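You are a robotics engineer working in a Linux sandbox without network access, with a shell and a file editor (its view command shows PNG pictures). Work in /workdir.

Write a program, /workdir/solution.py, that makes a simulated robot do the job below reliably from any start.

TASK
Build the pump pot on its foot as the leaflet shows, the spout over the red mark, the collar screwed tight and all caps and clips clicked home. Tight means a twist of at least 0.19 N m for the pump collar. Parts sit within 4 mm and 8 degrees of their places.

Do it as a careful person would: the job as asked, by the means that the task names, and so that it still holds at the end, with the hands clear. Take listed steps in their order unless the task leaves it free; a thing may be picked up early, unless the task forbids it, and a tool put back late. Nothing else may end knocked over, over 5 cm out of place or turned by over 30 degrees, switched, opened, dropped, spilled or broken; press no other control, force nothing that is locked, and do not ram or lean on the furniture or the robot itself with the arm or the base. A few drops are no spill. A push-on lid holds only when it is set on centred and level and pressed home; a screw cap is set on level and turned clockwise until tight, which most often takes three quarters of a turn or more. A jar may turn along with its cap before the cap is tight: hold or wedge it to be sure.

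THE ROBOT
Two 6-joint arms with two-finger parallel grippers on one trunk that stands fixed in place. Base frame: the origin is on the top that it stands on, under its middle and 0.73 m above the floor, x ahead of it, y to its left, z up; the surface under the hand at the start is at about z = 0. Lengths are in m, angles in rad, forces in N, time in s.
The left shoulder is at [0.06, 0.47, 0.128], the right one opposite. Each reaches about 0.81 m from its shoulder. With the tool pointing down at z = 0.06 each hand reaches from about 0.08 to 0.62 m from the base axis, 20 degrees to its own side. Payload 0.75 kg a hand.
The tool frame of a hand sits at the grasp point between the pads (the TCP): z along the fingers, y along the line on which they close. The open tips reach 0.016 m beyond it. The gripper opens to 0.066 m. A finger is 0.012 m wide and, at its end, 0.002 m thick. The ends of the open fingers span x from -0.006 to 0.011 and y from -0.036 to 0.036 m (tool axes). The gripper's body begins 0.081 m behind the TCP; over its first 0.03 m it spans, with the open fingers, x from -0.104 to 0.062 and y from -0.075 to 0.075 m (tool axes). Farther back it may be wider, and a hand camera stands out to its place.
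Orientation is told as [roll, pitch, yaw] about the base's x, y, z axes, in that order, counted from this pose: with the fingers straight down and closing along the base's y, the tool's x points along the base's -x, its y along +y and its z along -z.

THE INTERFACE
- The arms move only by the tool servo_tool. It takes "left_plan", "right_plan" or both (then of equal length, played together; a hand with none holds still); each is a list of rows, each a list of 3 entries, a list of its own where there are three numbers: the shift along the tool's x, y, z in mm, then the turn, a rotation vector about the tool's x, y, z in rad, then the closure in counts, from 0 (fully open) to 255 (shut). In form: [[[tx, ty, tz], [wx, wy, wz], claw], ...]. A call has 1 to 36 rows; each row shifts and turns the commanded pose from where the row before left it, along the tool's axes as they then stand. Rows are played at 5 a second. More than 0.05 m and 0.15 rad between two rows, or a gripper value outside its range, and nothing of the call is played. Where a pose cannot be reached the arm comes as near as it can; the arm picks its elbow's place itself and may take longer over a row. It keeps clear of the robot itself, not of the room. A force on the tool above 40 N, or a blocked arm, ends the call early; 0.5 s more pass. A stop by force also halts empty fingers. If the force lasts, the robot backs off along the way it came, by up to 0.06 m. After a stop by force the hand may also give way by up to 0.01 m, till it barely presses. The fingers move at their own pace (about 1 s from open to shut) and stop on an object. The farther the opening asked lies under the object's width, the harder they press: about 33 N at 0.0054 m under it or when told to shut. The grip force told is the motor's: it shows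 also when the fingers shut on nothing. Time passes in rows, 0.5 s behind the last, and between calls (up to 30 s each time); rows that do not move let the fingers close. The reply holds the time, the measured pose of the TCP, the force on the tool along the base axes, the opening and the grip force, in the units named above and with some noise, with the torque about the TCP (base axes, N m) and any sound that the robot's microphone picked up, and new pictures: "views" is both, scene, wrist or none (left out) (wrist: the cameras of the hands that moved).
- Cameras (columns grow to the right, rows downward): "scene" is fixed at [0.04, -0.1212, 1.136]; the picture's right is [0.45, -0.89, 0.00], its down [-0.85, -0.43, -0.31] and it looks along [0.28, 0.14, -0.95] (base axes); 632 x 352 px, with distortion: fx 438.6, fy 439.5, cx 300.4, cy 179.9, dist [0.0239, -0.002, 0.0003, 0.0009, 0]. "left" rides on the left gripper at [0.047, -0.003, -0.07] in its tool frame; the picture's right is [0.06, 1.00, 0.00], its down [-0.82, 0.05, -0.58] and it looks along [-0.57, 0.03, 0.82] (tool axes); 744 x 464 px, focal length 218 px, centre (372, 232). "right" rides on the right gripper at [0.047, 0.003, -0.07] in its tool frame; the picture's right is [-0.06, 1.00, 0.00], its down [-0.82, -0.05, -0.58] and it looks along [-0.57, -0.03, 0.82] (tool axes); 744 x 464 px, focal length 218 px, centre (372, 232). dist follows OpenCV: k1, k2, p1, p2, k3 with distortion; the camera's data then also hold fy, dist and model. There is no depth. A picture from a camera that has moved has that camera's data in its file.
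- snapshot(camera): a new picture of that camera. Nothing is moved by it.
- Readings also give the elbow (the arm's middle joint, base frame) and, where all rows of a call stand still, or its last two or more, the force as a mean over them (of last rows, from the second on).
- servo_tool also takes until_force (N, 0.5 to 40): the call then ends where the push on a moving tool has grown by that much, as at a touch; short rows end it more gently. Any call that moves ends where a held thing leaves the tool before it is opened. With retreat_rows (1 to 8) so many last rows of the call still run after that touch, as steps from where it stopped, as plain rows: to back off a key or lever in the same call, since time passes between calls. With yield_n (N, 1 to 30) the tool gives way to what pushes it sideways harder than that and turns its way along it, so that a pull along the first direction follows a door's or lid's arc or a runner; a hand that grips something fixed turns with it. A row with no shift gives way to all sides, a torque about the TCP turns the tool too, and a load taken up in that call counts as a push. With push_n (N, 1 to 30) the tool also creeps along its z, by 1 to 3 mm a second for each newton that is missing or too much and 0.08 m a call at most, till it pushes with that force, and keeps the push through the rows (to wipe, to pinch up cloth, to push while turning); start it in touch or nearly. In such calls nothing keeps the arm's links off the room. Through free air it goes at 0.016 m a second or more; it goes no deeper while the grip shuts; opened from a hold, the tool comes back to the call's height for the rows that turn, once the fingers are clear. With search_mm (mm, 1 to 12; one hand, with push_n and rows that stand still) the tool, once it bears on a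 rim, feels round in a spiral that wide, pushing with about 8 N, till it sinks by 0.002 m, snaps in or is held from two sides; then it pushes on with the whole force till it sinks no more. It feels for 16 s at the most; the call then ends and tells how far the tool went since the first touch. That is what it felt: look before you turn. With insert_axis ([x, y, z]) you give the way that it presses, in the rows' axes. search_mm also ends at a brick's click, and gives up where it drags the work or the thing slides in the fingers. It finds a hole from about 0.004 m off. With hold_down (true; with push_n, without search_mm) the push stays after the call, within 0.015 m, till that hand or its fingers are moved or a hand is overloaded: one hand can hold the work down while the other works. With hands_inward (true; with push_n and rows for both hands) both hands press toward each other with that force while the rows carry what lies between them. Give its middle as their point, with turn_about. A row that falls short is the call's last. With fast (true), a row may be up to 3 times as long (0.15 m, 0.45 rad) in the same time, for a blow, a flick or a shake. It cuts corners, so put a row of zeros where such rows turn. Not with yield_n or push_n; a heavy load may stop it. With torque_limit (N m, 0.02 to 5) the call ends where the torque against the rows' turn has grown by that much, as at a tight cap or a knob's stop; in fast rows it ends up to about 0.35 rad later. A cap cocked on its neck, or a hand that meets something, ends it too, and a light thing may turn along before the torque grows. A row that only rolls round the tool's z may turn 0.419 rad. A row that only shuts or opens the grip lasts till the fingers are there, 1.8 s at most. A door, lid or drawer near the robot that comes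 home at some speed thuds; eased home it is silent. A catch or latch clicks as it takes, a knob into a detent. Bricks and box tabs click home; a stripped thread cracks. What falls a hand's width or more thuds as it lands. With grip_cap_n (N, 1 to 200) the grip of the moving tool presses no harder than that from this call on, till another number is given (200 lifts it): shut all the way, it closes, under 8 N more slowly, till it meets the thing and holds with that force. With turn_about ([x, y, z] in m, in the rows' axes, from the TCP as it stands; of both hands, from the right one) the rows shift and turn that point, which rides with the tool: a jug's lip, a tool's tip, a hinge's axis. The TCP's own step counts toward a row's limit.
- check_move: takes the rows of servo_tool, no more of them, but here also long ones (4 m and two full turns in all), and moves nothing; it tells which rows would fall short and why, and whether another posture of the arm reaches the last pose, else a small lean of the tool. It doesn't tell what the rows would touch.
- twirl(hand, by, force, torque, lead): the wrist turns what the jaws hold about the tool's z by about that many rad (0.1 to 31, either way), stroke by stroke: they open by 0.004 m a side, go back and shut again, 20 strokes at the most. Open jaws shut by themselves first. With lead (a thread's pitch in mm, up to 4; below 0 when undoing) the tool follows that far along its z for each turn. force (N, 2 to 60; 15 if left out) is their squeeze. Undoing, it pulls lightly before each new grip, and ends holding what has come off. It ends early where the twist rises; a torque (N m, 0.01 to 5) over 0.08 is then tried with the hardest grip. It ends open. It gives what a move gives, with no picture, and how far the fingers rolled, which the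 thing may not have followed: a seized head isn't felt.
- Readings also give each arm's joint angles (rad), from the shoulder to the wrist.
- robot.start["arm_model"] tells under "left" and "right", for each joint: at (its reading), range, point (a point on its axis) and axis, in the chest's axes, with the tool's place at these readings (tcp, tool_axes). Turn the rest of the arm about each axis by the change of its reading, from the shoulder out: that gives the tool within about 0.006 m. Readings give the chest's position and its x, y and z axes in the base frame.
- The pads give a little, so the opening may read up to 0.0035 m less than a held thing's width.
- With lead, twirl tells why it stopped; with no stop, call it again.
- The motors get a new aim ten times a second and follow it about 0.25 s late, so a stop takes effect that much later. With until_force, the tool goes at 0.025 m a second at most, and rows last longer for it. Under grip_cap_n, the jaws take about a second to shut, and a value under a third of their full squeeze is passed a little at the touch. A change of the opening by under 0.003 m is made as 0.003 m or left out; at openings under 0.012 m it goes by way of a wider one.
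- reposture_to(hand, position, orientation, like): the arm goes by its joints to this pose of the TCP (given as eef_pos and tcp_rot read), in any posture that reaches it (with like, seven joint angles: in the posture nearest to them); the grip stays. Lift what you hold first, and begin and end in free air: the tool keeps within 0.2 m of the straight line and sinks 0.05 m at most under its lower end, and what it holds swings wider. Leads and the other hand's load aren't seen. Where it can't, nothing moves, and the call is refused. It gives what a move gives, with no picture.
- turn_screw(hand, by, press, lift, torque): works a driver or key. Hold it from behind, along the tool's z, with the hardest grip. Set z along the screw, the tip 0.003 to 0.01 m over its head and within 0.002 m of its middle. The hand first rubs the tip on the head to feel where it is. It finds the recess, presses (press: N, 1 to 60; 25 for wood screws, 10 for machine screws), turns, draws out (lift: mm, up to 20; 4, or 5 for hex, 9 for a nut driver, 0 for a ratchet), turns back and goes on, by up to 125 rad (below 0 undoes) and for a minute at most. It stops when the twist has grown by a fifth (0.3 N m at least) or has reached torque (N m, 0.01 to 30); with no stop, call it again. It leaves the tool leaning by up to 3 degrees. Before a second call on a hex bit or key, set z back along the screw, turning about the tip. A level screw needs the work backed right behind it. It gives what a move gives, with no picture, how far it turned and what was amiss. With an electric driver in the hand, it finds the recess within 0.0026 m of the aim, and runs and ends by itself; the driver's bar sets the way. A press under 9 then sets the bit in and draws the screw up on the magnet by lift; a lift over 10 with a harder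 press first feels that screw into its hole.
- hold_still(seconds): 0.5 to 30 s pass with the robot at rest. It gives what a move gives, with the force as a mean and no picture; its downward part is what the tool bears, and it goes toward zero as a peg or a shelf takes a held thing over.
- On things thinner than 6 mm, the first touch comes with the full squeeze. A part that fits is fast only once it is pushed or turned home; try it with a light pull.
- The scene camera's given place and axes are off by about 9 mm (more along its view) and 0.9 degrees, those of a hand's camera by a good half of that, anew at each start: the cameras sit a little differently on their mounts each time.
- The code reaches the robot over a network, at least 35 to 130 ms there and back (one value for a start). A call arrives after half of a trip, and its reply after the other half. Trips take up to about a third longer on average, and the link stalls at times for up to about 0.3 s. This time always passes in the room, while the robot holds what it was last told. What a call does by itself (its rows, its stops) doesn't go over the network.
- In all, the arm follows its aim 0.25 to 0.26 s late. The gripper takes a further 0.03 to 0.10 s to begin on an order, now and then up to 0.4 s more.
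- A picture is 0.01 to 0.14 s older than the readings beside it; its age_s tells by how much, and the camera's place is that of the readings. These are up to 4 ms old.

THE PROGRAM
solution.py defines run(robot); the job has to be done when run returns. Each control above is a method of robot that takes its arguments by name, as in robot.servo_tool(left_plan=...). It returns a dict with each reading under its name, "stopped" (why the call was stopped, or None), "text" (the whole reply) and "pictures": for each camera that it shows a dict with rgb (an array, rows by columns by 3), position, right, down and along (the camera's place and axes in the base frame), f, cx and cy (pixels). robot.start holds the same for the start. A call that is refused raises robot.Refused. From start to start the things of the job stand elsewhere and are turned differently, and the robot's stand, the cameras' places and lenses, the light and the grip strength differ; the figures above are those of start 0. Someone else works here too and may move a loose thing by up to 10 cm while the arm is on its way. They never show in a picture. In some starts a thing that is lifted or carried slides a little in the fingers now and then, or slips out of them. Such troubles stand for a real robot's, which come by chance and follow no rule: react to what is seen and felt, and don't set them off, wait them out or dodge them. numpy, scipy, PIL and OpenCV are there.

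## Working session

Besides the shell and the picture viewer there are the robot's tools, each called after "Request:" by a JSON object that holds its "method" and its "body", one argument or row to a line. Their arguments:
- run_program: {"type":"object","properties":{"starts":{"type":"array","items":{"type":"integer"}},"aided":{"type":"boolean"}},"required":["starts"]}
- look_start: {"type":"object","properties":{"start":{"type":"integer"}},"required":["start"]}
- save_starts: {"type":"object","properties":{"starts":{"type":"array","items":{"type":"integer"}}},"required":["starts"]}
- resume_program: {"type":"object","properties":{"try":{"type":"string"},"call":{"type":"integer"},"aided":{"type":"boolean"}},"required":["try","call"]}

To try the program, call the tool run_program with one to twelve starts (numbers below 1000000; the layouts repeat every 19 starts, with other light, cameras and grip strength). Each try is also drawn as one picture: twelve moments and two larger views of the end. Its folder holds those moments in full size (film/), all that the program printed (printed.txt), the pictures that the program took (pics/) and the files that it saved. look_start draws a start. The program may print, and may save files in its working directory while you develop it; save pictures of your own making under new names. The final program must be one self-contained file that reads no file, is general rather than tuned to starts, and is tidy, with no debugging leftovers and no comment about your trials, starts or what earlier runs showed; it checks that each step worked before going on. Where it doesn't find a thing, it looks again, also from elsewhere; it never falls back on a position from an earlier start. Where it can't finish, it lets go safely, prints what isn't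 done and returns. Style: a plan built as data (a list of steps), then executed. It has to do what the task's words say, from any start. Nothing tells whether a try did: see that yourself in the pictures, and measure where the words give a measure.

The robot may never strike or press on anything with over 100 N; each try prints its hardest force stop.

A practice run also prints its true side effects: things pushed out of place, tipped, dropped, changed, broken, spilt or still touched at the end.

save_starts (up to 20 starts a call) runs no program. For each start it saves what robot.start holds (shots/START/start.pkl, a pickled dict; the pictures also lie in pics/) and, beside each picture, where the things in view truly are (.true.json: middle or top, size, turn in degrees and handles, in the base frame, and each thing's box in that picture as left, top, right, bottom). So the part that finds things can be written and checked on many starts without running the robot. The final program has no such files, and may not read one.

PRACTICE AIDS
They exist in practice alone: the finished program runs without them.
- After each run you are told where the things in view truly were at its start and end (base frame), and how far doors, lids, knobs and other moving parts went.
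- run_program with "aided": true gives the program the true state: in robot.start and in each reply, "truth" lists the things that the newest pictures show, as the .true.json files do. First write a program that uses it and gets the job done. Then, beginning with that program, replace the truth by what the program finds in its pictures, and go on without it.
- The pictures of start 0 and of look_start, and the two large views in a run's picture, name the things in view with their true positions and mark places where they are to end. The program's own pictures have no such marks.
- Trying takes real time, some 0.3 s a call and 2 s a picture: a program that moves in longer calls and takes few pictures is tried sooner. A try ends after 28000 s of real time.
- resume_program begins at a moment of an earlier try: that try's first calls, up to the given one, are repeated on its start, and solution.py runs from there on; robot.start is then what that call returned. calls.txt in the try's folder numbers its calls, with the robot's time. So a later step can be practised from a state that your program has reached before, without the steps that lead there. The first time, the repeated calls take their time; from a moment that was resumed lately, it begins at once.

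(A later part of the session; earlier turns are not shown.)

```bash
cd /workdir; for s in 96 103 109 110 95; do echo "#### $s"; grep -n '!!\|=====' runs/041_start$s/log.txt | cut -c1-170; done
```

```text
#### 96
1:[0 0] ===== 0 survey 
23:[62 90] ===== 1 fit ball ring
51:[107 163] ===== 2 fit bottom pan
105:[151 218] ===== 3 fit pivot cap
147:[215 288] ===== 4 fit liner seat
180:[260 333] ===== 5 fit glass liner
208:[299 374] ===== 6 fit steel jacket
266:[390 490] ===== 7 press steel jacket
303:[446 558] ===== 8 fit trim band
374:[495 628] ===== 9 fit neck seal
400:[538 678] ===== 10 fit shoulder
445:[600 748] ===== 11 fit riser tube
516:[668 824] ===== 12 measure shoulder
545:[674 841] ===== 13 fit spout
613:[778 990] ===== 14 fit bellows
662:[832 1052] ===== 15 fit spring
667:[836 1058] !! fit spring: something near the spring has been moved
682:[869 1108] !! fit spring: the right arm cannot reach that far
735:[955 1235] ===== 16 fit push plate
783:[1003 1301] ===== 17 fit collar
820:[1056 1360] ===== 18 screw collar
870:[1238 1551] ===== 19 fit press cap
901:[1293 1611] ===== 20 measure shoulder
930:[1299 1622] ===== 21 fit handle
981:[1375 1737] ===== 22 align handle
1034:[1505 1969] !! align handle: the spout does not stay over the red mark
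1080:[1633 2198] !! BUILT owed 0
#### 103
1:[0 0] ===== 0 survey 
23:[62 91] ===== 1 fit ball ring
48:[97 158] ===== 2 fit bottom pan
84:[144 208] ===== 3 fit pivot cap
113:[187 254] ===== 4 fit liner seat
144:[233 305] ===== 5 fit glass liner
173:[272 347] ===== 6 fit steel jacket
237:[369 469] ===== 7 press steel jacket
281:[436 538] ===== 8 fit trim band
373:[484 606] !! fit trim band: the trim band does not sit in its place
476:[530 671] !! fit trim band: the left hand is empty
480:[613 809] !! fit trim band: the trim band is nowhere to be seen
483:[686 933] !! fit trim band: the trim band is nowhere to be seen
486:[759 1060] !! fit trim band: the trim band is nowhere to be seen
489:[830 1176] !! fit trim band: the trim band is nowhere to be seen
492:[903 1300] !! fit trim band: the trim band is nowhere to be seen
495:[969 1412] !! fit trim band: the trim band is nowhere to be seen
500:[1040 1526] !! fit trim band: the trim band is nowhere to be seen
501:[1040 1526] !! GAVE UP 8 fit trim band
#### 109
1:[0 0] ===== 0 survey 
23:[62 88] ===== 1 fit ball ring
47:[100 156] ===== 2 fit bottom pan
86:[135 194] ===== 3 fit pivot cap
128:[192 246] ===== 4 fit liner seat
159:[236 290] ===== 5 fit glass liner
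208:[279 336] ===== 6 fit steel jacket
267:[372 459] ===== 7 press steel jacket
301:[419 509] ===== 8 fit trim band
350:[467 562] ===== 9 fit neck seal
374:[505 603] ===== 10 fit shoulder
415:[562 666] ===== 11 fit riser tube
535:[677 820] ===== 12 measure shoulder
564:[683 833] ===== 13 fit spout
606:[742 904] ===== 14 fit bellows
662:[794 970] ===== 15 fit spring
784:[945 1130] ===== 16 fit push plate
789:[951 1142] !! fit push plate: the push plate is not where it was
908:[1116 1342] !! fit push plate: the push plate does not go into its place
954:[1196 1434] ===== 17 fit collar
1007:[1284 1533] ===== 18 screw collar
1060:[1514 1800] ===== 19 fit press cap
1120:[1590 1874] ===== 20 measure shoulder
1149:[1597 1890] ===== 21 fit handle
1161:[1629 1924] !! fit handle: the left hand is empty
1164:[1713 2060] !! fit handle: the handle is nowhere to be seen
1167:[1779 2170] !! fit handle: the handle is nowhere to be seen
1170:[1849 2287] !! fit handle: the handle is nowhere to be seen
1173:[1915 2390] !! fit handle: the handle is nowhere to be seen
1176:[1982 2494] !! fit handle: the handle is nowhere to be seen
1179:[2049 2602] !! fit handle: the handle is nowhere to be seen
1182:[2113 2719] !! fit handle: the handle is nowhere to be seen
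1185:[2182 2836] !! fit handle: the handle is nowhere to be seen
1186:[2182 2836] !! GAVE UP 21 fit handle
#### 110
1:[0 0] ===== 0 survey 
23:[62 87] ===== 1 fit ball ring
53:[105 159] ===== 2 fit bottom pan
93:[145 202] ===== 3 fit pivot cap
121:[187 246] ===== 4 fit liner seat
153:[231 297] ===== 5 fit glass liner
182:[270 338] ===== 6 fit steel jacket
292:[448 545] ===== 7 press steel jacket
327:[498 608] ===== 8 fit trim band
354:[546 670] ===== 9 fit neck seal
443:[627 772] ===== 10 fit shoulder
487:[689 838] ===== 11 fit riser tube
603:[796 961] ===== 12 measure shoulder
632:[804 983] ===== 13 fit spout
786:[957 1246] !! fit spout: the right arm was stopped: stopped in row 15 (right hand): the force on the tool passed its limit at 40 N (the readings are from after the st
789:[993 1307] !! fit spout: the foot is nowhere to be seen
792:[1030 1370] !! fit spout: the foot is nowhere to be seen
795:[1070 1442] !! fit spout: the foot is nowhere to be seen
798:[1107 1506] !! fit spout: the foot is nowhere to be seen
801:[1140 1560] !! fit spout: the foot is nowhere to be seen
804:[1178 1635] !! fit spout: the foot is nowhere to be seen
807:[1213 1695] !! fit spout: the foot is nowhere to be seen
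810:[1254 1766] !! fit spout: the foot is nowhere to be seen
811:[1254 1766] !! GAVE UP 13 fit spout
#### 95
1:[0 0] ===== 0 survey 
23:[62 89] ===== 1 fit ball ring
53:[105 168] ===== 2 fit bottom pan
185:[150 236] ===== 3 fit pivot cap
211:[194 283] ===== 4 fit liner seat
241:[244 330] ===== 5 fit glass liner
366:[287 386] ===== 6 fit steel jacket
462:[326 462] !! fit steel jacket: the left arm was stopped: stopped in row 17 (left hand): the force on the tool passed its limit at 43 N (the readings are from after th
526:[433 610] ===== 7 press steel jacket
562:[490 676] ===== 8 fit trim band
781:[571 795] ===== 9 fit neck seal
817:[610 836] ===== 10 fit shoulder
858:[664 896] ===== 11 fit riser tube
929:[733 967] ===== 12 measure shoulder
958:[739 985] ===== 13 fit spout
971:[751 1014] !! fit spout: something near the spout has been moved
1009:[817 1140] !! fit spout: the spout is not where it was
1052:[894 1264] ===== 14 fit bellows
1082:[943 1326] ===== 15 fit spring
1115:[991 1378] ===== 16 fit push plate
1157:[1038 1436] ===== 17 fit collar
1207:[1113 1513] ===== 18 screw collar
1277:[1359 1826] ===== 19 fit press cap
1310:[1410 1884] ===== 20 measure shoulder
1339:[1416 1896] ===== 21 fit handle
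1390:[1485 1992] ===== 22 align handle
1409:[1529 2086] !! BUILT owed 0
```

```bash
cd /workdir; sed -n '1,23p;516,545p' runs/041_start96/log.txt | cut -c1-200; sed -n '981,1080p' runs/041_start96/log.txt | grep -v '   at ' | cut -c1-200
```

```text
[0 0] ===== 0 survey 
[62 90] find shelf m0.50 c0.52 [574.6  62.1  68.2] tilt 0 
[62 90] find neck seal m0.73 c0.97 [169.8 -97.4   3.8] tilt 0 [0.166, -0.097, 0.004]
[62 90] find liner seat m0.79 c0.89 [182.7 168.1  11.5] tilt 0 [0.18, 0.169, 0.012]
[62 90] find trim band m0.76 c0.95 [220.2 514.4   7.8] tilt 0 [0.22, 0.516, 0.008]
[62 90] find press cap m0.71 c0.95 [ 519.7 -413.3    6.8] tilt 0 [0.513, -0.414, 0.007]
[62 90] find ball ring m0.87 c0.92 [161.9  41.    4.2] tilt 0 [0.159, 0.042, 0.004]
[62 90] find pivot cap m0.80 c0.92 [287.8 367.8   7. ] tilt 0 [0.287, 0.368, 0.008]
[62 90] find foot m0.63 c0.89 [315.1  67.   15.6] tilt 0 [0.312, 0.067, 0.016]
[62 90] find push plate m0.62 c0.96 [ 324.6 -232.5   13.9] tilt 0 [0.32, -0.233, 0.014]
[62 90] find bottom pan m0.68 c0.88 [148.7 311.6  14.8] tilt 0 [0.147, 0.313, 0.014]
[62 90] find shoulder m0.53 c0.89 [ 234.7 -376.2   40.8] tilt 0 [0.229, -0.375, 0.041]
[62 90] find bellows m0.67 c0.92 [ 418.2 -241.1   14.8] tilt 0 [0.413, -0.241, 0.014]
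[62 90] find collar m0.72 c0.96 [ 257.1 -111.7   10.8] tilt 0 [0.253, -0.111, 0.011]
[62 90] find handle holder m0.62 c0.75 [476.   99.4  16.5] tilt 0 
[62 90] find glass liner m0.55 c0.98 [366.3 229.7  66.4] tilt 0 [0.363, 0.23, 0.067]
[62 90] find steel jacket m0.64 c0.98 [411.6 376.6  53. ] tilt 90 [0.409, 0.377, 0.054]
[62 90] find riser stand m0.52 c0.98 [518.7 -88.2  34.5] tilt 0 
[62 90] find riser tube m0.64 c0.83 [483.  -88.6  14. ] tilt 80 [0.48, -0.088, 0.017]
[62 90] find spout m0.80 c0.89 [ 74.2 -73.7   6.9] tilt 90 [0.07, -0.072, 0.007]
[62 90] find spring m0.67 c0.95 [373.5 -56.7  13.8] tilt 0 [0.368, -0.056, 0.014]
[62 90] == checkpoint 0 TRUE [312.  67.  16.]
[62 90] ===== 1 fit ball ring
[668 824] ===== 12 measure shoulder
[674 841] fit shoulder  m0.60 c0.71 n910 moved [0.1 0.1 0. ]° [ 0.1  0.7 -0.6]mm mid [322.9  67.3 181.5] tilt 0.1 true [319.  67. 181.] 0 -81.0
[674 841] fit ? hand m0.57 c0.72 n321 moved [-0.   0.   0.2]° [-0.1 -0.1 -0. ]mm mid [302.1  63.9 169. ] tilt 0.1
[674 841] fit ? hand m0.57 c0.72 n321 moved [ -0.    0.  -14.8]° [-0.1 -0.1 -0. ]mm mid [302.1  63.9 169. ] tilt 0.1
[674 841] fit ? hand m0.26 c0.77 n347 moved [-0.  -0.  -5.9]° [-0.1  0.  -0.1]mm mid [305.4  55.9 169. ] tilt 0.1
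[674 841] fit ? hand m0.19 c0.81 n318 moved [0.  0.  9.1]° [ 0.  -0.1 -0.1]mm mid [313.4  48.5 169. ] tilt 0.1
[674 841] fit ? hand m0.26 c0.76 n310 moved [-0.  -0.   9.6]° [-0.1  0.1  0.1]mm mid [319.   46.8 169.2] tilt 0.1
[674 841] fit ? hand m0.27 c0.74 n282 moved [-0.   0.   8.7]° [0.1 0.1 0.1]mm mid [324.1  46.3 169.1] tilt 0.1
[674 841] fit ? hand m0.37 c0.77 n276 moved [ 0.  -0.   4.7]° [0.2 0.1 0.1]mm mid [328.1  46.8 169.1] tilt 0.1
[674 841] fit ? hand m0.28 c0.79 n227 moved [-0.  -0.   8.3]° [-0.   0.1  0.1]mm mid [334.3  49.7 169.1] tilt 0.1
[674 841] fit ? hand m0.26 c0.81 n214 moved [ 0.  -0.  -1.9]° [ 0.  -0.   0.1]mm mid [335.6  50.6 169.1] tilt 0.1
[674 841] fit ? hand m0.21 c0.77 n192 moved [-0. -0.  0.]° [ 0. -0.  0.]mm mid [339.9  55.1 169.1] tilt 0.1
[674 841] fit ? hand m0.29 c0.67 n181 moved [-0.  -0.   7.3]° [-0.3  0.3  0.2]mm mid [343.5  62.8 169.2] tilt 0.1
[674 841] fit ? hand m0.43 c0.66 n217 moved [ 0.  -0.  10.6]° [-0.2 -0.1 -0.1]mm mid [343.7  69.3 168.9] tilt 0.1
[674 841] fit ? hand m0.50 c0.64 n219 moved [-0.   0.  -0.7]° [-0.1  0.3 -0. ]mm mid [343.9  70.6 169. ] tilt 0.1
[674 841] fit ? hand m0.51 c0.65 n223 moved [  0.    0.  -14.4]° [-0.1 -0.  -0.3]mm mid [343.5  71.  168.8] tilt 0.1
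[674 841] fit ? hand m0.29 c0.74 n242 moved [-0.   0.  -5.2]° [0.1 0.  0. ]mm mid [340.2  79.  169.1] tilt 0.1
[674 841] fit ? hand m0.20 c0.81 n214 moved [ 0.  -0.   9.3]° [-0.  -0.1 -0. ]mm mid [332.1  86.1 169. ] tilt 0.1
[674 841] fit ? hand m0.20 c0.81 n213 moved [ 0.  -0.  -5.6]° [-0.1 -0.1 -0.1]mm mid [332.   86.2 169. ] tilt 0.1
[674 841] fit ? hand m0.29 c0.80 n220 moved [-0.   0.   6.7]° [0.2 0.2 0.1]mm mid [322.7  88.1 169.2] tilt 0.1
[674 841] fit ? hand m0.32 c0.78 n228 moved [-0.  -0.  -4.2]° [0.  0.2 0. ]mm mid [321.1  88.2 169.1] tilt 0.1
[674 841] fit ? hand m0.25 c0.78 n248 moved [-0.   0.   4.8]° [-0.1  0.1  0.1]mm mid [312.7  85.7 169.2] tilt 0.1
[674 841] fit ? hand m0.26 c0.78 n248 moved [-0.   0.  -7.1]° [0.1 0.1 0.1]mm mid [311.8  85.  169.2] tilt 0.1
[674 841] fit ? hand m0.21 c0.79 n249 moved [-0.  -0.   0.2]° [-0.1  0.1  0.1]mm mid [305.9  79.5 169.2] tilt 0.1
[674 841] fit ? hand m0.27 c0.75 n256 moved [-0.  -0.   8.2]° [-0.1  0.1 -0. ]mm mid [302.5  72.  169.1] tilt 0.1
[674 841] fit ? hand m0.57 c0.72 n320 moved [-0.  0. 15.]° [-0.  -0.1 -0. ]mm mid [302.1  63.9 169. ] tilt 0.1
[674 841] fit shoulder  m0.65 c0.62 n393 moved [0.  0.1 0.3]° [ 0.3 -0.1 -1. ]mm mid [323.   67.3 181.1] tilt 0.1 true [319.  67. 181.] 0 -81.0
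[674 841] fit shoulder  m0.59 c0.76 n519 moved [ 0.1  0.  -0.4]° [-0.4 -0.9  0.1]mm mid [322.4  66.6 182.2] tilt 0.1 true [319.  67. 181.] 0 -81.0
[674 841] == checkpoint 12 TRUE [319.  67. 119.]
[674 841] ===== 13 fit spout
[1375 1737] ===== 22 align handle
[1384 1760] fit align foot  m0.71 c0.73 n403 moved [-0.5 -0.2 -0.7]° [-0.2 -0.3  0.6]mm mid [318.   68.2  16.4] tilt 0.5 true [313.  68.  16.] 0 -81.0
[1384 1760] fit align shoulder  m0.53 c0.81 n456 moved [ 0.  -0.5  0.5]° [-0.1 -0.  -0.8]mm mid [323.7  70.1 181. ] tilt 0.5 true [319.  70. 181.] 0 -81.0
[1384 1760] fit align handle  m0.69 c0.86 n294 moved [-0.3  0.4  0.6]° [-0.4  0.3 -0.2]mm mid [323.3  70.1 227.3] tilt 0.5
[1384 1760] align error 178.86269722945508
[1387 1765] jaws left 27.8
[1390 1773] fit approach handle  m0.70 c0.93 n381 moved [-0.8  0.5 -0.4]° [-0.1  1.1  0.9]mm mid [323.2  71.5 228.2] tilt 1.1
[1390 1773] review 
[1392 1774] settle [1.1 0.8 1.3] 0.4°
[1393 1775] fit approach handle  m0.67 c0.87 n287 moved [-0.1  0.3 -0.1]° [-0.  -0.6 -0.1]mm mid [323.2  71.  228.1] tilt 1.3
[1401 1782] settle [ 0.3 -0.6 -0.7] 0.2°
[1402 1783] jaws left 12.8
[1405 1791] settle [-0.4 -0.2  0.1] 0.3°
[1407 1793] jaws left 20.8
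[1420 1826] fit align foot  m0.71 c0.75 n463 moved [0.8 0.4 1.2]° [-0.8 -0.5  0.2]mm mid [317.2  67.7  16.5] tilt 0.4 true [313.  68.  16.] 0 -81.0
[1420 1826] fit align shoulder  m0.55 c0.80 n501 moved [0.8 0.  0.1]° [-0.9 -1.   0.7]mm mid [322.6  68.9 181.7] tilt 0.8 true [319.  70. 181.] 0 -52.0
[1420 1826] fit align handle  m0.76 c0.81 n201 moved [1.1 0.7 2.1]° [-0.7 -1.9 -0.8]mm mid [322.   68.5 227.3] tilt 0.4
[1420 1826] align error 151.33832831569322
[1423 1835] jaws left 27.8
[1426 1841] fit approach handle  m0.64 c0.87 n382 moved [-0.6  0.4 -0.3]° [0.5 1.3 1.5]mm mid [322.7  69.7 228.8] tilt 0.1
[1426 1841] review 
[1428 1843] settle [ 0.1 -1.1  0.6] 0.5°
[1429 1844] fit approach handle  m0.63 c0.89 n426 moved [-0.   0.2  0. ]° [-0.4  0.4  0.4]mm mid [322.3  70.1 229.1] tilt 0.2
[1433 1848] settle [-0.5 -0.2  0.8] 0.2°
[1434 1848] jaws left 12.8
[1437 1856] settle [-0.5 -0.   0.2] 0.2°
[1439 1858] jaws left 20.8
[1452 1888] fit align foot  m0.76 c0.74 n451 moved [-0.2 -0.1  0.6]° [ 0.1 -0.  -0.2]mm mid [317.3  67.6  16.3] tilt 0.2 true [313.  68.  16.] 0 -81.0
[1452 1888] fit align shoulder  m0.52 c0.74 n348 moved [-0.5  0.4 -0. ]° [ 0.4  0.8 -0.6]mm mid [323.3  69.6 181.1] tilt 0.4 true [319.  70. 181.] 0 -23.0
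[1452 1888] fit align handle  m0.74 c0.87 n388 moved [ 0.1 -0.   0.7]° [ 0.8 -1.  -2.7]mm mid [322.8  68.7 226.4] tilt 0.2
[1452 1888] align error 123.29948442962495
[1453 1889] jaws left 27.8
[1456 1895] fit approach handle  m0.65 c0.93 n372 moved [-0.2  0.   0.3]° [-0.9  0.6  1. ]mm mid [322.6  69.9 227.4] tilt 0.3
[1456 1895] review 
[1459 1898] settle [-0.5 -0.7  0.5] 0.3°
[1460 1899] fit approach handle  m0.65 c0.94 n430 moved [-0.1  0.  -0. ]° [-0.3 -0.4  0.5]mm mid [322.4  69.5 227.9] tilt 0.4
[1464 1902] settle [ 0.2  0.2 -0. ] 0.2°
[1465 1903] jaws left 12.8
[1468 1911] settle [-0.2 -0.2  0.3] 0.2°
[1470 1913] jaws left 20.8
[1481 1935] fit align foot  m0.73 c0.74 n466 moved [-0.3 -0.  -0.8]° [-0.3  0.2  0.3]mm mid [317.1  67.8  16.6] tilt 0.2 true [313.  68.  16.] 0 -81.0
[1481 1935] fit align shoulder  m0.57 c0.75 n589 moved [-0.1 -0.2  0.9]° [0.  0.2 0.6]mm mid [323.5  69.9 181.7] tilt 0.2 true [319.  70. 181.] 0 6.0
[1481 1935] fit align handle  m0.73 c0.91 n318 moved [ 0.1 -0.1  0.7]° [ 1.2 -0.9 -0.8]mm mid [323.8  68.3 227.1] tilt 0.2
[1481 1935] align error 92.9713392955223
[1484 1941] jaws left 27.8
[1487 1947] fit approach handle  m0.65 c0.91 n359 moved [-0.   0.1 -0.6]° [-1.6 -0.8  1. ]mm mid [322.   69.1 228. ] tilt 0.3
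[1487 1947] review 
[1490 1950] settle [-0.3  0.6 -1.5] 0.6°
[1491 1950] fit approach handle  m0.57 c0.90 n278 moved [-0.   0.1  0.1]° [-0.3 -0.  -0.1]mm mid [321.7  69.1 228. ] tilt 0.4
[1498 1956] settle [-0.6  0.9  0.8] 0.2°
[1499 1957] jaws left 12.8
[1503 1967] settle [-0.1  0.4  0.1] 0.2°
[1505 1969] jaws left 20.8
[1505 1969] !! align handle: the spout does not stay over the red mark
[1507 1971] jaws left 28.8
[1518 2000] fit align foot  m0.72 c0.75 n515 moved [-0.4 -0.   0.3]° [0.  0.2 0.1]mm mid [317.1  68.   16.8] tilt 0.6 true [313.  68.  16.] 0 -81.0
[1518 2000] fit align shoulder  m0.56 c0.67 n456 moved [ 0.  -0.2  0.3]° [-0.4  0.3  0.1]mm mid [323.1  70.3 181.7] tilt 0.1 true [319.  70. 181.] 0 35.0
[1518 2000] fit align handle  m0.76 c0.85 n177 moved [-0.  -0.1 -4.6]° [ 1.8  1.6 -1.3]mm mid [324.1  70.  226.7] tilt 0.3
[1518 2000] align error 64.3157231651681
[1521 2005] jaws right 27.8
[1524 2012] fit approach handle  m0.56 c0.93 n232 moved [-0.4  0.7 -1. ]° [-0.1 -0.9  0.1]mm mid [323.   69.4 226.8] tilt 0.8
[1524 2012] review 
[1528 2016] settle [-0.7 -1.1  0.4] 0.1°
[1529 2016] fit approach handle  m0.56 c0.93 n264 moved [-0.  -0.1  0. ]° [-0.3 -0.4  0.2]mm mid [322.7  68.9 227. ] tilt 0.7
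[1539 2025] settle [-0.3  0.5 -1.3] 0.3°
[1540 2026] jaws right 12.8
[1547 2038] settle [ 0.2 -1.5  0.2] 0.3°
[1549 2040] jaws right 20.8
[1566 2086] fit align foot  m0.73 c0.75 n519 moved [ 0.2 -1.  -0.3]° [ 0.5  0.3 -0.2]mm mid [317.6  68.3  16.6] tilt 1.0 true [313.  68.  16.] 0 -80.0
[1566 2086] fit align shoulder  m0.54 c0.69 n514 moved [-0.2  0.3 -1.8]° [ 0.3 -0.9 -0.2]mm mid [323.4  69.4 181.5] tilt 0.3 true [319.  69. 181.] 0 62.0
[1566 2086] fit align handle  m0.80 c0.85 n192 moved [ 0.2 -0.6 -0.6]° [-0.7  0.5 -0.1]mm mid [322.7  69.4 226.9] tilt 0.5
[1566 2086] align error 37.13919267285754
[1569 2091] jaws right 27.8
[1572 2098] fit approach handle  m0.53 c0.93 n222 moved [-0.1 -0.3  0.2]° [-0.3 -0.5  0.3]mm mid [323.3  69.1 227.3] tilt 0.4
[1572 2098] review 
[1575 2101] settle [ 0.6 -0.2  3.5] 0.7°
[1576 2102] fit approach handle  m0.49 c0.94 n255 moved [-0.4  0.1 -0.4]° [-0.2 -1.1 -0.1]mm mid [323.1  68.  227.1] tilt 0.8
[1580 2105] settle [-0.7 -0.3 -0.6] 0.2°
[1581 2106] jaws right 12.9
[1587 2118] settle [ 0.7  0.2 -0.2] 0.3°
[1589 2120] jaws right 20.8
[1600 2145] fit align foot  m0.68 c0.77 n491 moved [-0.1  0.5  1.9]° [-0.2 -0.1  0.1]mm mid [317.3  68.2  16.7] tilt 0.6 true [313.  68.  16.] 0 -80.0
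[1600 2145] fit align shoulder  m0.56 c0.74 n379 moved [ 0.2 -0.2 -0.5]° [ 1.5 -0.8 -0.4]mm mid [324.7  68.6 181.1] tilt 0.2 true [320.  69. 181.] 0 91.0
[1600 2145] fit align handle  m0.73 c0.90 n179 moved [ 0.8 -0.5  0.4]° [1.4 0.4 0.4]mm mid [325.1  68.5 227.5] tilt 0.8
[1600 2145] align error 10.801599271729046
[1603 2153] jaws left 28.8
[1606 2162] fit approach handle  m0.69 c0.89 n251 moved [0.5 0.3 0.1]° [-0.3 -0.1  0.4]mm mid [324.3  68.7 227.9] tilt 0.4
[1606 2162] review 
[1611 2166] settle [1.2 0.4 0.9] 0.6°
[1612 2167] fit approach handle  m0.63 c0.91 n275 moved [0.  0.1 0.2]° [ 0.   0.2 -0.4]mm mid [324.3  68.8 227.6] tilt 0.5
[1616 2170] settle [0.6 0.2 0.4] 0.2°
[1617 2172] jaws left 12.8
[1620 2176] settle [-0.3  0.3 -0.1] 0.3°
[1622 2178] jaws left 20.8
[1633 2198] fit align foot  m0.73 c0.68 n377 moved [-0.4  0.1 -1.1]° [-0.2 -0.4  0.4]mm mid [317.1  67.9  17.1] tilt 0.9 true [313.  68.  16.] 0 -80.0
[1633 2198] fit align shoulder  m0.58 c0.69 n399 moved [0.8 0.  0.2]° [-1.5 -0.2  0.6]mm mid [323.2  68.5 181.8] tilt 0.7 true [319.  69. 181.] 0 101.0
[1633 2198] fit align handle  m0.67 c0.74 n117 moved [-0.1  0.2  0.3]° [-0.4 -0.3 -0.3]mm mid [323.9  68.4 227.3] tilt 0.6
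[1633 2198] align error -1.277518807302172
[1633 2198] == checkpoint 22 TRUE
[1633 2198] !! BUILT owed 0
```

```bash
cd /workdir; sed -n '632,790p' runs/041_start110/log.txt | grep -v '   at ' | cut -c1-220
```

```text
[804 983] ===== 13 fit spout
[810 1001] fit spout  m0.45 c0.90 n204 moved [ 0.2  0.2 -0.6]° [2.2 1.9 0.6]mm mid [ 131.7 -363.8    9.8] tilt 0.3 true [ 130. -361.    7.] 90 -16.0
[810 1001] fit spout  m0.43 c0.88 n196 moved [ 0.4  0.2 -0.9]° [2.3 1.8 0.7]mm mid [ 131.7 -363.9    9.9] tilt 0.5 true [ 130. -361.    7.] 90 -16.0
[810 1001] fit spout  m0.66 c0.91 n198 moved [-0.   0.2  0.1]° [0.1 0.3 0.9]mm mid [ 129.5 -365.3    7.6] tilt 90.2 true [ 130. -361.    7.] 90 -16.0
[810 1001] fit spout  m0.64 c0.91 n190 moved [ 0.   0.4 -0.1]° [-0.2  0.9  0.9]mm mid [ 129.2 -364.7    7.6] tilt 89.6 true [ 130. -361.    7.] 90 -16.0
[810 1001] fit spout  m0.80 c0.91 n186 moved [-0.1  0.4  0.2]° [-0.1  0.7  0.9]mm mid [ 129.3 -364.9    7.6] tilt 89.6 true [ 130. -361.    7.] 90 -16.0
[810 1001] fit spout  m0.60 c0.89 n176 moved [-0.3  0.1  0.7]° [-0.3  1.   0.8]mm mid [ 129.2 -364.7    7.5] tilt 90.3 true [ 130. -361.    7.] 90 -16.0
[810 1001] fit spout  m0.47 c0.87 n192 moved [ 0.1  0.1 -0.9]° [2.1 2.  0.7]mm mid [ 131.6 -363.6    9.9] tilt 179.8 true [ 130. -361.    7.] 90 -16.0
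[810 1001] fit spout  m0.43 c0.87 n184 moved [-0.2  0.  -0.7]° [2.  2.  0.4]mm mid [ 131.4 -363.6    9.7] tilt 179.8 true [ 130. -361.    7.] 90 -16.0
[810 1001] next_move spout right w53 cost 8.9 pitch 128 stop [166.4  83.3]
[813 1011] jaws right 63.8
[816 1015] fit approach spout  m0.77 c0.81 n101 moved [ 0.4 -0.8 -0.2]° [ 0.6 -0.2 -0.4]mm mid [ 129.9 -365.1    7.2] tilt 90.5 true [ 130. -361.    7.] 90 -16.0
[816 1015] review 
[820 1019] settle [0.6 1.5 0.9] 0.7°
[821 1020] fit approach spout  m0.73 c0.83 n126 moved [ 0.  -0.1  0.3]° [ 0.3 -0.1 -0.1]mm mid [ 130.2 -365.2    7.1] tilt 90.6 true [ 130. -361.    7.] 90 -16.0
[825 1023] settle [-0.3  0.1 -0.5] 0.4°
[826 1024] jaws right 52.9
[831 1030] fit take spout hand m0.82 c0.86 n149 moved [-0.7  0.9 -0.2]° [-0.3  0.3  0.9]mm mid [ 146.1 -356.7   51.5] tilt 90.0 true [ 146. -352.   52.] 90 145.0
[836 1043] fit put_down spout hand m0.81 c0.90 n146 moved [-0.1 -1.5  0.1]° [-0.2  0.1  0.4]mm mid [171.3  89.2  36.2] tilt 92.4 true [171.  93.  38.] 91 83.0
[839 1047] lower 3 [ 2.9  0.8 -1.1] F [ 0.3 -2.3 10.4]
[841 1049] jaws right 60.4
[844 1052] fit put_down spout  m0.82 c0.88 n109 moved [ 0.8 -0.5  3.8]° [-0.5 -0.6 -0.2]mm mid [175.1  90.8   6.5] tilt 89.1 true [176.  95.   7.] 90 -158.0
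[852 1074] fit spout  m0.38 c0.78 n218 moved [ 0.2 -0.1 -0.6]° [1.5 2.5 0.1]mm mid [176.6  93.3   9.3] tilt 0.2 true [176.  95.   7.] 90 -158.0
[852 1074] fit spout  m0.39 c0.80 n218 moved [ 0.  -0.2 -0.1]° [-0.3  5.3 -0.1]mm mid [174.8  96.1   9.2] tilt 0.2 true [176.  95.   7.] 90 -158.0
[852 1074] fit spout  m0.66 c0.84 n196 moved [0.1 0.  0.3]° [0.4 0.9 0. ]mm mid [175.5  91.7   6.7] tilt 90.1 true [176.  95.   7.] 90 -158.0
[852 1074] fit spout  m0.56 c0.85 n211 moved [ 0.   0.2 -0.2]° [ 1.1  0.7 -0. ]mm mid [176.1  91.5   6.7] tilt 90.1 true [176.  95.   7.] 90 -158.0
[852 1074] fit spout  m0.85 c0.93 n210 moved [-0.1 -0.1  0.2]° [0.6 0.9 0.1]mm mid [175.7  91.7   6.8] tilt 90.1 true [176.  95.   7.] 90 -158.0
[852 1074] fit spout  m0.64 c0.84 n197 moved [-0.1  0.1 -0.7]° [0.9 0.7 0.1]mm mid [176.   91.5   6.8] tilt 89.9 true [176.  95.   7.] 90 -158.0
[852 1074] fit spout  m0.44 c0.81 n204 moved [ 0.3  0.3 -0.8]° [ 3.1  3.1 -0.4]mm mid [178.2  94.    8.8] tilt 179.6 true [176.  95.   7.] 90 -158.0
[852 1074] fit spout  m0.37 c0.76 n208 moved [-0.3 -0.   1.8]° [ 3.9  3.6 -0. ]mm mid [179.   94.5   9.2] tilt 179.7 true [176.  95.   7.] 90 -158.0
[852 1074] next_move spout left w53 cost 3.1 pitch 38 stop [123.8  34.8]
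[857 1090] jaws left 66.0
[860 1098] fit approach spout  m0.92 c0.78 n123 moved [ 0.3  0.1 -0.2]° [ 0.3 -0.8  0.1]mm mid [176.   90.9   6.9] tilt 89.9 true [176.  95.   7.] 90 -158.0
[860 1098] review 
[866 1103] settle [-0.2 -0.5  0.9] 0.4°
[867 1104] fit approach spout  m0.88 c0.75 n162 moved [ 0.1  0.1 -0.6]° [-0.  -0.5  0.2]mm mid [175.9  90.4   7.1] tilt 89.8 true [176.  95.   7.] 90 -158.0
[876 1111] settle [ 0.8 -0.1  0.8] 0.6°
[877 1113] jaws left 52.9
[882 1118] fit take spout hand m0.86 c0.83 n194 moved [-0.5 -0.8 -0.1]° [-0.1  0.8 -0.9]mm mid [174.8  90.8  55.2] tilt 91.1 true [175.  94.  55.] 91 80.0
[887 1129] fit put_down spout hand m0.84 c0.92 n197 moved [-0.6  1.1 -0.6]° [ 0.3 -0.  -0.4]mm mid [123.2  36.1  46.3] tilt 1.7 true [123.  39.  46.] 1 29.0
[891 1133] lower 3 [-0.2 -0.2  0.7] F [1.2 1.9 6.7]
[893 1135] jaws left 61.0
[896 1138] fit put_down spout  m0.81 c0.88 n126 moved [-0.8  0.8  0.9]° [-0.4 -0.4 -0.1]mm mid [123.1  34.3   9.1] tilt 1.1 true [123.  37.  10.] 0 30.0
[905 1162] fit spout  m0.79 c0.92 n211 moved [ 0.2 -0.2 -0.6]° [ 0.  -0.3 -0.3]mm mid [123.2  34.    9. ] tilt 0.3 true [123.  37.  10.] 0 30.0
[905 1162] fit spout  m0.54 c0.81 n210 moved [ 0.3 -0.2 -0.4]° [-0.1 -0.1 -0.2]mm mid [123.   34.1   9.1] tilt 0.3 true [123.  37.  10.] 0 30.0
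[905 1162] fit spout  m0.50 c0.88 n189 moved [ 0.3 -0.   0.1]° [ 2.1 -1.2  0.8]mm mid [125.2  33.1   7.5] tilt 89.8 true [123.  37.  10.] 0 30.0
[905 1162] fit spout  m0.43 c0.73 n215 moved [ 0.4 -0.  -0.8]° [-6.3  1.2 -0.7]mm mid [116.8  35.4   6. ] tilt 90.2 true [123.  37.  10.] 0 30.0
[905 1162] fit spout  m0.40 c0.79 n202 moved [0.2 0.2 0.4]° [2.2 0.  0.1]mm mid [125.3  34.3   6.8] tilt 90.0 true [123.  37.  10.] 0 30.0
[905 1162] fit spout  m0.40 c0.77 n202 moved [ 0.1  0.  -0.3]° [2.1 0.1 0.2]mm mid [125.2  34.3   6.9] tilt 90.0 true [123.  37.  10.] 0 30.0
[905 1162] fit spout  m0.62 c0.80 n197 moved [ 0.2 -0.2 -0.4]° [ 0.1 -0.3 -0.4]mm mid [123.3  34.    8.9] tilt 179.7 true [123.  37.  10.] 0 30.0
[905 1162] fit spout  m0.60 c0.80 n196 moved [ 0.1 -0.1 -0.5]° [ 0.  -0.3 -0.3]mm mid [123.2  33.9   9. ] tilt 179.8 true [123.  37.  10.] 0 30.0
[905 1162] next_move spout right w13 cost 2.1 pitch 6 stop None
[910 1179] jaws right 29.9
[915 1190] fit approach spout  m0.83 c0.88 n124 moved [0.3 0.4 0.3]° [-0.3 -1.8  0.1]mm mid [122.8  32.2   9.1] tilt 0.4 true [123.  37.  10.] 0 30.0
[915 1190] review 
[922 1196] settle [ 0.6 -0.4 -3.3] 0.1°
[923 1197] fit approach spout  m0.82 c0.88 n120 moved [ 0.  -0.1 -0. ]° [ 0.2 -0.2  0.1]mm mid [123.1  32.    9.2] tilt 0.4 true [123.  37.  10.] 0 30.0
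[933 1205] settle [ 0.3 -0.5 -1.5] 0.3°
[934 1206] jaws right 12.9
[939 1210] fit take spout hand m0.82 c0.85 n140 moved [-0.8  0.1  0.5]° [ 0.8  0.1 -1.5]mm mid [121.4  30.7  50.5] tilt 0.4 true [121.  35.  50.] 1 29.0
[942 1219] fit sight spout hand m0.27 c0.37 n70 moved [-0.2  2.1 -0.1]° [0.6 0.  0. ]mm mid [328.8 -46.2 203.2] tilt 2.4 true [325. -42. 203.] 42 90.0
[942 1219] fit sight spout hand m0.46 c0.73 n109 moved [  7.  -12.   -4.8]° [-4.8  0.4 -8.5]mm mid [334.3 -45.9 213.8] tilt 13.7 true [325. -42. 203.] 42 90.0
[942 1219] fit sight spout hand m0.34 c0.51 n120 moved [-1.9  7.6 -3.1]° [ 2.7 -0.5 -5.8]mm mid [328.  -46.3 212. ] tilt 26.9 true [325. -42. 203.] 42 90.0
[942 1219] fit sight spout hand m0.51 c0.58 n93 moved [  4.3 -35.5  -4.6]° [ -1.6  -0.2 -11.5]mm mid [331.6 -45.9 222.2] tilt 58.3 true [325. -42. 203.] 42 90.0
[942 1219] fit sight spout hand m0.50 c0.72 n82 moved [ 6.8 -9.9 -5.4]° [-5.3  0.2 -6.6]mm mid [335.6 -45.8 212.9] tilt 22.1 true [325. -42. 203.] 42 90.0
[942 1219] fit sight spout hand m0.49 c0.71 n96 moved [  6.9 -10.6  -5.3]° [-4.9  0.9 -8.7]mm mid [334.2 -45.4 213.7] tilt 12.4 true [325. -42. 203.] 42 90.0
[942 1219] fit sight spout hand m0.43 c0.40 n98 moved [ 1.2 -4.6 -2.9]° [ 1.5  0.5 -5.8]mm mid [326.7 -45.7 208.5] tilt 6.9 true [325. -42. 203.] 42 90.0
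[942 1219] fit sight spout hand m0.72 c0.75 n112 moved [-0.9 14.  -1.9]° [-1.9  0.3 -3.3]mm mid [326.9 -45.8 204.8] tilt 37.0 true [325. -42. 203.] 42 90.0
[942 1219] fit sight spout hand m0.70 c0.70 n114 moved [-0.2 10.6 -2. ]° [-3.6  0.5 -5.1]mm mid [327.4 -45.8 206.7] tilt 45.1 true [325. -42. 203.] 42 90.0
[942 1219] fit sight spout hand m0.30 c0.54 n77 moved [ 8.4  5.2 -2.8]° [2.8 1.9 8.1]mm mid [326.9 -41.8 195.3] tilt 27.0 true [325. -42. 203.] 42 90.0
[942 1219] fit sight spout hand m0.30 c0.52 n89 moved [ 4.1 12.  -3.3]° [ 3.3  1.2 -1.6]mm mid [324.8 -43.3 204. ] tilt 21.1 true [325. -42. 203.] 42 90.0
[942 1219] fit sight spout hand m0.58 c0.60 n96 moved [ 3.4 18.5 -0.2]° [ 3.9 -0.7  2.1]mm mid [324.1 -46.8 199.6] tilt 19.0 true [325. -42. 203.] 42 90.0
[942 1219] fit sight spout hand m0.39 c0.65 n143 moved [  3.8 -10.8  -1.1]° [ -1.8  -0.6 -12.3]mm mid [330.8 -47.7 217.1] tilt 14.6 true [325. -42. 203.] 42 90.0
[942 1219] fit sight spout hand m0.35 c0.51 n103 moved [ -1.9 -29.9  -2.2]° [ 0.7 -0.8 -2.5]mm mid [330.3 -48.6 209.5] tilt 34.5 true [325. -42. 203.] 42 90.0
[942 1219] fit sight spout hand m0.30 c0.61 n139 moved [-6.4 -7.3 -3. ]° [ -2.   -1.4 -12.9]mm mid [330.8 -50.  217.9] tilt 28.2 true [325. -42. 203.] 42 90.0
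[942 1219] fit sight spout hand m0.34 c0.47 n106 moved [-1.9  6.  -4. ]° [ 1.1 -0.8 -7.1]mm mid [332.7 -45.9 207.5] tilt 28.5 true [325. -42. 203.] 42 90.0
[942 1219] fit sight spout hand m0.41 c0.40 n66 moved [ 5.4 -2.3 -5.4]° [ 1.3 -0.5 -4.6]mm mid [332.4 -46.7 204.4] tilt 25.4 true [325. -42. 203.] 42 90.0
[942 1219] fit sight spout hand m0.48 c0.71 n108 moved [ 2.4  1.2 -4.8]° [ -6.3   0.8 -13.7]mm mid [336.3 -45.2 212. ] tilt 10.3 true [325. -42. 203.] 42 90.0
[942 1219] fit sight spout hand m0.42 c0.59 n109 moved [-1.3 19.4 -0.2]° [  5.1  -0.3 -10.4]mm mid [319.  -46.4 205.2] tilt 19.5 true [325. -42. 203.] 42 90.0
[942 1219] fit sight spout hand m0.43 c0.54 n108 moved [ 0.9  7.8 -1. ]° [  5.2  -0.2 -10.6]mm mid [318.9 -46.8 205.4] tilt 19.3 true [325. -42. 203.] 42 90.0
[942 1219] fit sight spout hand m0.43 c0.67 n114 moved [-0.5 11.8  0.1]° [ 4.2 -0.1 -5.4]mm mid [317.  -46.4 200.6] tilt 34.8 true [325. -42. 203.] 42 90.0
[942 1219] fit sight spout hand m0.48 c0.64 n79 moved [ 1.6 -1.   1.2]° [ 3.9 -0.7 -4.2]mm mid [317.7 -47.4 199.3] tilt 33.4 true [325. -42. 203.] 42 90.0
[942 1219] fit sight spout hand m0.28 c0.41 n51 moved [-1.3  2.9  0.9]° [3.8 0.3 0.4]mm mid [325.1 -38.8 197.9] tilt 36.5 true [325. -42. 203.] 42 90.0
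[942 1219] fit sight spout hand m0.28 c0.52 n69 moved [-2.3 24.4 -0.1]° [2.5 0.2 3.1]mm mid [322.1 -41.2 193. ] tilt 33.9 true [325. -42. 203.] 42 90.0
[942 1219] fit sight spout hand m0.56 c0.61 n100 moved [ 3.6 18.1 -0.2]° [ 0.8 -1.2 -3.6]mm mid [324.4 -46.8 198.9] tilt 18.6 true [325. -42. 203.] 42 90.0
[942 1219] fit sight spout hand m0.44 c0.69 n123 moved [  1.4 -10.5  -3.7]° [ -4.    1.1 -16. ]mm mid [334.  -46.5 214.1] tilt 13.2 true [325. -42. 203.] 42 90.0
[942 1219] fit sight spout hand m0.54 c0.52 n87 moved [-2.5  9.9 -1.1]° [ 1.6  0.3 -3.7]mm mid [325.6 -49.8 199.9] tilt 20.0 true [325. -42. 203.] 42 90.0
[942 1219] fit sight spout hand m0.33 c0.48 n116 moved [-6.5 11.7 -0.9]° [ 3.4  0.6 -5.1]mm mid [323.5 -51.5 201.8] tilt 29.4 true [325. -42. 203.] 42 90.0
[942 1219] fit sight spout hand m0.29 c0.43 n72 moved [ 1.8 -8.4 -0. ]° [ 1.6 -0.6 -1.9]mm mid [339.2 -47.  200. ] tilt 42.7 true [325. -42. 203.] 42 90.0
[942 1219] fit sight spout hand m0.32 c0.41 n70 moved [-0.1 -5.8 -3.4]° [ 0.2  0.3 -4.7]mm mid [337.2 -45.  199.1] tilt 28.6 true [325. -42. 203.] 42 90.0
[942 1219] fit sight spout hand m0.46 c0.65 n64 moved [ 1.  22.3 -1.3]° [2.7 0.6 2.5]mm mid [323.4 -46.  186.1] tilt 10.9 true [325. -42. 203.] 42 90.0
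[942 1219] fit sight spout hand m0.44 c0.75 n62 moved [-0.5  8.4 -0.7]° [1.2 0.3 4.1]mm mid [326.  -45.7 184.7] tilt 8.5 true [325. -42. 203.] 42 90.0
[942 1219] fit sight spout hand m0.62 c0.73 n79 moved [-0.5  3.7 -0.1]° [0.2 0.3 1.3]mm mid [324.4 -45.9 187.5] tilt 15.2 true [325. -42. 203.] 42 90.0
[942 1219] fit sight spout hand m0.62 c0.76 n70 moved [-0.6 -7.6  0.1]° [-0.5  0.2  2.3]mm mid [325.1 -45.8 186.5] tilt 15.4 true [325. -42. 203.] 42 90.0
[942 1219] fit sight spout hand m0.43 c0.65 n80 moved [0.9 0.1 0.3]° [-1.  -0.3 -7. ]mm mid [318.1 -47.  196.9] tilt 34.5 true [325. -42. 203.] 42 90.0
[942 1219] fit sight spout hand m0.24 c0.45 n82 moved [ 2.   8.6 -3.6]° [ 5.2 -0.1 -1.5]mm mid [320.5 -35.9 193. ] tilt 34.2 true [325. -42. 203.] 42 90.0
[942 1219] fit sight spout hand m0.28 c0.53 n63 moved [ 0.1 20.2 -2.3]° [-0.2 -2.  -0.2]mm mid [322.8 -41.5 190.3] tilt 29.4 true [325. -42. 203.] 42 90.0
[942 1219] fit sight spout hand m0.36 c0.56 n51 moved [ 4.2  4.1 -0.4]° [-0.1 -0.4 -4.3]mm mid [327.8 -45.7 193.6] tilt 5.4 true [325. -42. 203.] 42 90.0
[942 1219] fit sight spout hand m0.53 c0.71 n115 moved [-3.7 15.8  2.3]° [ 3.1  0.5 -1.5]mm mid [320.9 -47.  189.9] tilt 16.1 true [325. -42. 203.] 42 90.0
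[942 1219] fit sight spout hand m0.39 c0.43 n67 moved [ -3.8 -32.8   1.2]° [ 2.6  1.4 -6.1]mm mid [335.1 -50.7 201.8] tilt 35.3 true [325. -42. 203.] 42 90.0
[942 1219] fit sight spout hand m0.33 c0.51 n60 moved [0.5 6.  1.9]° [-4.3  0.7 -2.3]mm mid [331.4 -56.8 195.2] tilt 34.4 true [325. -42. 203.] 42 90.0
[942 1219] fit sight shoulder  m0.58 c0.57 n320 moved [-0.4  0.6  1.9]° [-1.5 -0.5  0.9]mm mid [271.7 -48.7 183. ] tilt 0.7 true [270. -45. 182.] 1 91.0
[949 1233] settle [ 5.1 -0.4 19.1] 2.4°
[950 1234] lower 4 [ 1.1 -2.1 33.4] F [ 4.9 -4.   9.7]
[952 1235] fit sight spout hand m0.00 c0.05 n0 moved [-0.  0. -0.]° [0. 0. 0.]mm mid [329.6 -47.8 206. ] tilt 1.0 true [329. -45. 203.] 4 90.0
[952 1235] fit sight spout hand m0.00 c0.05 n0 moved [-0.  0. -0.]° [0. 0. 0.]mm mid [329.6 -47.8 206. ] tilt 1.0 true [329. -45. 203.] 4 90.0
[952 1235] fit sight spout hand m0.58 c0.06 n18 moved [ 0.6 -1.4 -1. ]° [-0.7  0.3 -0.2]mm mid [329.8 -47.5 209.5] tilt 36.7 true [329. -45. 203.] 4 90.0
[952 1235] fit sight spout hand m0.66 c0.02 n51 moved [  1.  -10.1  -1.2]° [ 0.2  0.4 -1.7]mm mid [328.3 -47.3 209.8] tilt 34.0 true [329. -45. 203.] 4 90.0
[952 1235] fit sight spout hand m0.00 c0.01 n0 moved [0. 0. 0.]° [ 0. -0.  0.]mm mid [329.7 -47.8 207. ] tilt 12.4 true [329. -45. 203.] 4 90.0
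[952 1235] fit sight spout hand m0.00 c0.05 n0 moved [-0.  0. -0.]° [0. 0. 0.]mm mid [329.6 -47.8 206. ] tilt 1.0 true [329. -45. 203.] 4 90.0
[952 1235] fit sight spout hand m0.00 c0.00 n0 moved [0. 0. 0.]° [ 0.  0. -0.]mm mid [329.2 -47.8 205.2] tilt 10.5 true [329. -45. 203.] 4 90.0
[952 1235] fit sight spout hand m0.00 c0.07 n0 moved [ 0.  0. -0.]° [ 0. -0.  0.]mm mid [328.7 -47.8 204.4] tilt 22.0 true [329. -45. 203.] 4 90.0
[952 1235] fit sight spout hand m0.00 c0.10 n0 moved [-0.  0. -0.]° [ 0. -0.  0.]mm mid [328.  -47.8 203.7] tilt 33.4 true [329. -45. 203.] 4 90.0
[952 1235] fit sight spout hand m0.88 c0.10 n5 moved [ 0.4 20.7 -0.3]° [ 0.4 -0.   0.5]mm mid [328.4 -45.6 204.9] tilt 34.5 true [329. -45. 203.] 4 90.0
[952 1235] fit sight spout hand m0.89 c0.01 n5 moved [-0.1  6.5  0.2]° [-0.1 -0.1 -0.1]mm mid [329.1 -46.5 206.1] tilt 17.1 true [329. -45. 203.] 4 90.0
[952 1235] fit sight spout hand m0.00 c0.05 n0 moved [-0.  0.  0.]° [ 0. -0.  0.]mm mid [329.5 -47.3 206.1] tilt 5.4 true [329. -45. 203.] 4 90.0
[952 1235] fit sight spout hand m0.00 c0.04 n0 moved [-0.  0.  0.]° [0. 0. 0.]mm mid [329.6 -48.3 206. ] tilt 4.7 true [329. -45. 203.] 4 90.0
[952 1235] fit sight spout hand m0.00 c0.03 n0 moved [0. 0. 0.]° [-0.  0.  0.]mm mid [329.6 -49.3 206. ] tilt 14.5 true [329. -45. 203.] 4 90.0
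[952 1235] fit sight spout hand m0.00 c0.04 n0 moved [-0.  0. -0.]° [0. 0. 0.]mm mid [329.3 -50.2 206.3] tilt 24.3 true [329. -45. 203.] 4 90.0
[952 1235] fit sight spout hand m0.00 c0.01 n0 moved [-0.  0. -0.]° [ 0. -0.  0.]mm mid [333.5 -47.8 203.1] tilt 35.3 true [329. -45. 203.] 4 90.0
[952 1235] fit sight spout hand m0.00 c0.00 n0 moved [ 0. -0.  0.]° [ 0. -0.  0.]mm mid [332.4 -47.8 201.5] tilt 23.9 true [329. -45. 203.] 4 90.0
[952 1235] fit sight spout hand m0.00 c0.00 n0 moved [0. 0. 0.]° [0. 0. 0.]mm mid [331.1 -47.8 200.1] tilt 12.4 true [329. -45. 203.] 4 90.0
[952 1235] fit sight spout hand m0.00 c0.00 n0 moved [-0.  0. -0.]° [ 0. -0.  0.]mm mid [329.6 -47.8 199. ] tilt 1.0 true [329. -45. 203.] 4 90.0
[952 1235] fit sight spout hand m0.00 c0.00 n0 moved [0. 0. 0.]° [ 0. -0.  0.]mm mid [327.8 -47.8 198.3] tilt 10.5 true [329. -45. 203.] 4 90.0
[952 1235] fit sight spout hand m0.00 c0.00 n0 moved [ 0.  0. -0.]° [ 0. -0. -0.]mm mid [326.  -47.8 197.9] tilt 22.0 true [329. -45. 203.] 4 90.0
[952 1235] fit sight spout hand m0.10 c0.40 n10 moved [ 0.2  1.2 -0.4]° [-0.1 -0.  -0.1]mm mid [323.9 -47.9 198.1] tilt 34.6 true [329. -45. 203.] 4 90.0
[952 1235] fit sight spout hand m0.00 c0.00 n0 moved [-0. -0.  0.]° [ 0. -0. -0.]mm mid [328.1 -42.8 200.5] tilt 25.0 true [329. -45. 203.] 4 90.0
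[952 1235] fit sight spout hand m0.00 c0.00 n0 moved [-0. -0.  0.]° [ 0. -0. -0.]mm mid [329.  -44.6 199.6] tilt 15.3 true [329. -45. 203.] 4 90.0
[952 1235] fit sight spout hand m0.00 c0.00 n0 moved [-0.  0.  0.]° [ 0. -0.  0.]mm mid [329.5 -46.7 199.1] tilt 5.4 true [329. -45. 203.] 4 90.0
[952 1235] fit sight spout hand m0.00 c0.00 n0 moved [-0.  0.  0.]° [ 0.  0. -0.]mm mid [329.6 -48.9 199. ] tilt 4.7 true [329. -45. 203.] 4 90.0
[952 1235] fit sight spout hand m0.00 c0.00 n0 moved [0. 0. 0.]° [-0.  0.  0.]mm mid [329.3 -51.1 199.3] tilt 14.5 true [329. -45. 203.] 4 90.0
[952 1235] fit sight spout hand m0.00 c0.00 n0 moved [-0.  0. -0.]° [ 0.  0. -0.]mm mid [328.8 -53.1 199.9] tilt 24.3 true [329. -45. 203.] 4 90.0
[952 1235] fit sight spout hand m0.00 c0.00 n0 moved [-0.  0. -0.]° [ 0. -0.  0.]mm mid [337.4 -47.8 197.3] tilt 35.3 true [329. -45. 203.] 4 90.0
[952 1235] fit sight spout hand m0.00 c0.00 n0 moved [ 0. -0.  0.]° [ 0. -0.  0.]mm mid [335.2 -47.8 195. ] tilt 23.9 true [329. -45. 203.] 4 90.0
[952 1235] fit sight spout hand m0.00 c0.00 n0 moved [0. 0. 0.]° [ 0. -0.  0.]mm mid [332.5 -47.8 193.2] tilt 12.4 true [329. -45. 203.] 4 90.0
[952 1235] fit sight spout hand m0.00 c0.00 n0 moved [-0.  0. -0.]° [-0.  0.  0.]mm mid [329.6 -47.8 192. ] tilt 1.0 true [329. -45. 203.] 4 90.0
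[952 1235] fit sight spout hand m0.00 c0.00 n0 moved [0. 0. 0.]° [0. 0. 0.]mm mid [326.4 -47.8 191.4] tilt 10.5 true [329. -45. 203.] 4 90.0
[952 1235] fit sight spout hand m0.00 c0.42 n0 moved [ 0.  0. -0.]° [ 0. -0.  0.]mm mid [323.2 -47.8 191.5] tilt 22.0 true [329. -45. 203.] 4 90.0
[952 1235] fit sight spout hand m0.13 c0.45 n14 moved [ 0.9 -4.8 -0.1]° [0.3 0.2 0.3]mm mid [321.4 -47.8 191.3] tilt 28.7 true [329. -45. 203.] 4 90.0
[952 1235] fit sight spout hand m0.00 c0.00 n0 moved [-0. -0.  0.]° [ 0. -0.  0.]mm mid [327.5 -39.9 194.1] tilt 25.0 true [329. -45. 203.] 4 90.0
[952 1235] fit sight spout hand m0.00 c0.00 n0 moved [-0. -0.  0.]° [ 0. -0. -0.]mm mid [328.7 -42.9 192.9] tilt 15.3 true [329. -45. 203.] 4 90.0
[952 1235] fit sight spout hand m0.00 c0.00 n0 moved [-0.  0.  0.]° [0. 0. 0.]mm mid [329.4 -46.1 192.2] tilt 5.4 true [329. -45. 203.] 4 90.0
[952 1235] fit sight spout hand m0.00 c0.00 n0 moved [-0.  0.  0.]° [-0.  0.  0.]mm mid [329.6 -49.5 192.1] tilt 4.7 true [329. -45. 203.] 4 90.0
[952 1235] fit sight spout hand m0.00 c0.00 n0 moved [0. 0. 0.]° [0. 0. 0.]mm mid [329.1 -52.8 192.5] tilt 14.5 true [329. -45. 203.] 4 90.0
[952 1235] fit sight spout hand m0.00 c0.00 n0 moved [-0.  0. -0.]° [-0.  0.  0.]mm mid [328.2 -55.9 193.5] tilt 24.3 true [329. -45. 203.] 4 90.0
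[954 1242] MOVED turntable foot [0.278, -0.045, 0.016] [0.304, -0.078, 0.016]
[954 1242] MOVED ball ring [0.272, -0.045, 0.012] [0.298, -0.079, 0.012]
[954 1242]   >> heard: pop
[955 1242] fit put_down spout hand m0.77 c0.66 n97 moved [ 1.8  3.1 -0.1]° [ 0.7 -0.2  1.9]mm mid [153.8 112.9  49. ] tilt 3.5 true [154. 115.  48.] 5 142.0
[957 1246]   >> stopped in row 15 (right hand): the force on the tool passed its limit at 40 N (the readings are from after the stop); the commanded pose is now the measured one
[957 1246] !! fit spout: the right arm was stopped: stopped in row 15 (right hand): the force on the tool passed its limit at 40 N (the readings are from after the stop); the commanded pose is now the measured one
[971 1273] find trim band m0.45 c0.40 [132.9 -79.3  52. ] tilt 0 [0.124, -0.106, 0.058]
[993 1307] find trim band m0.27 c0.25 [  43.6 -205.7   52.1] tilt 0 [0.124, -0.106, 0.058]
[993 1307] !! fit spout: the foot is nowhere to be seen
[1002 1327] find trim band m0.15 c0.12 [ 216.5 -152.2   51.9] tilt 0 [0.124, -0.106, 0.058]
```

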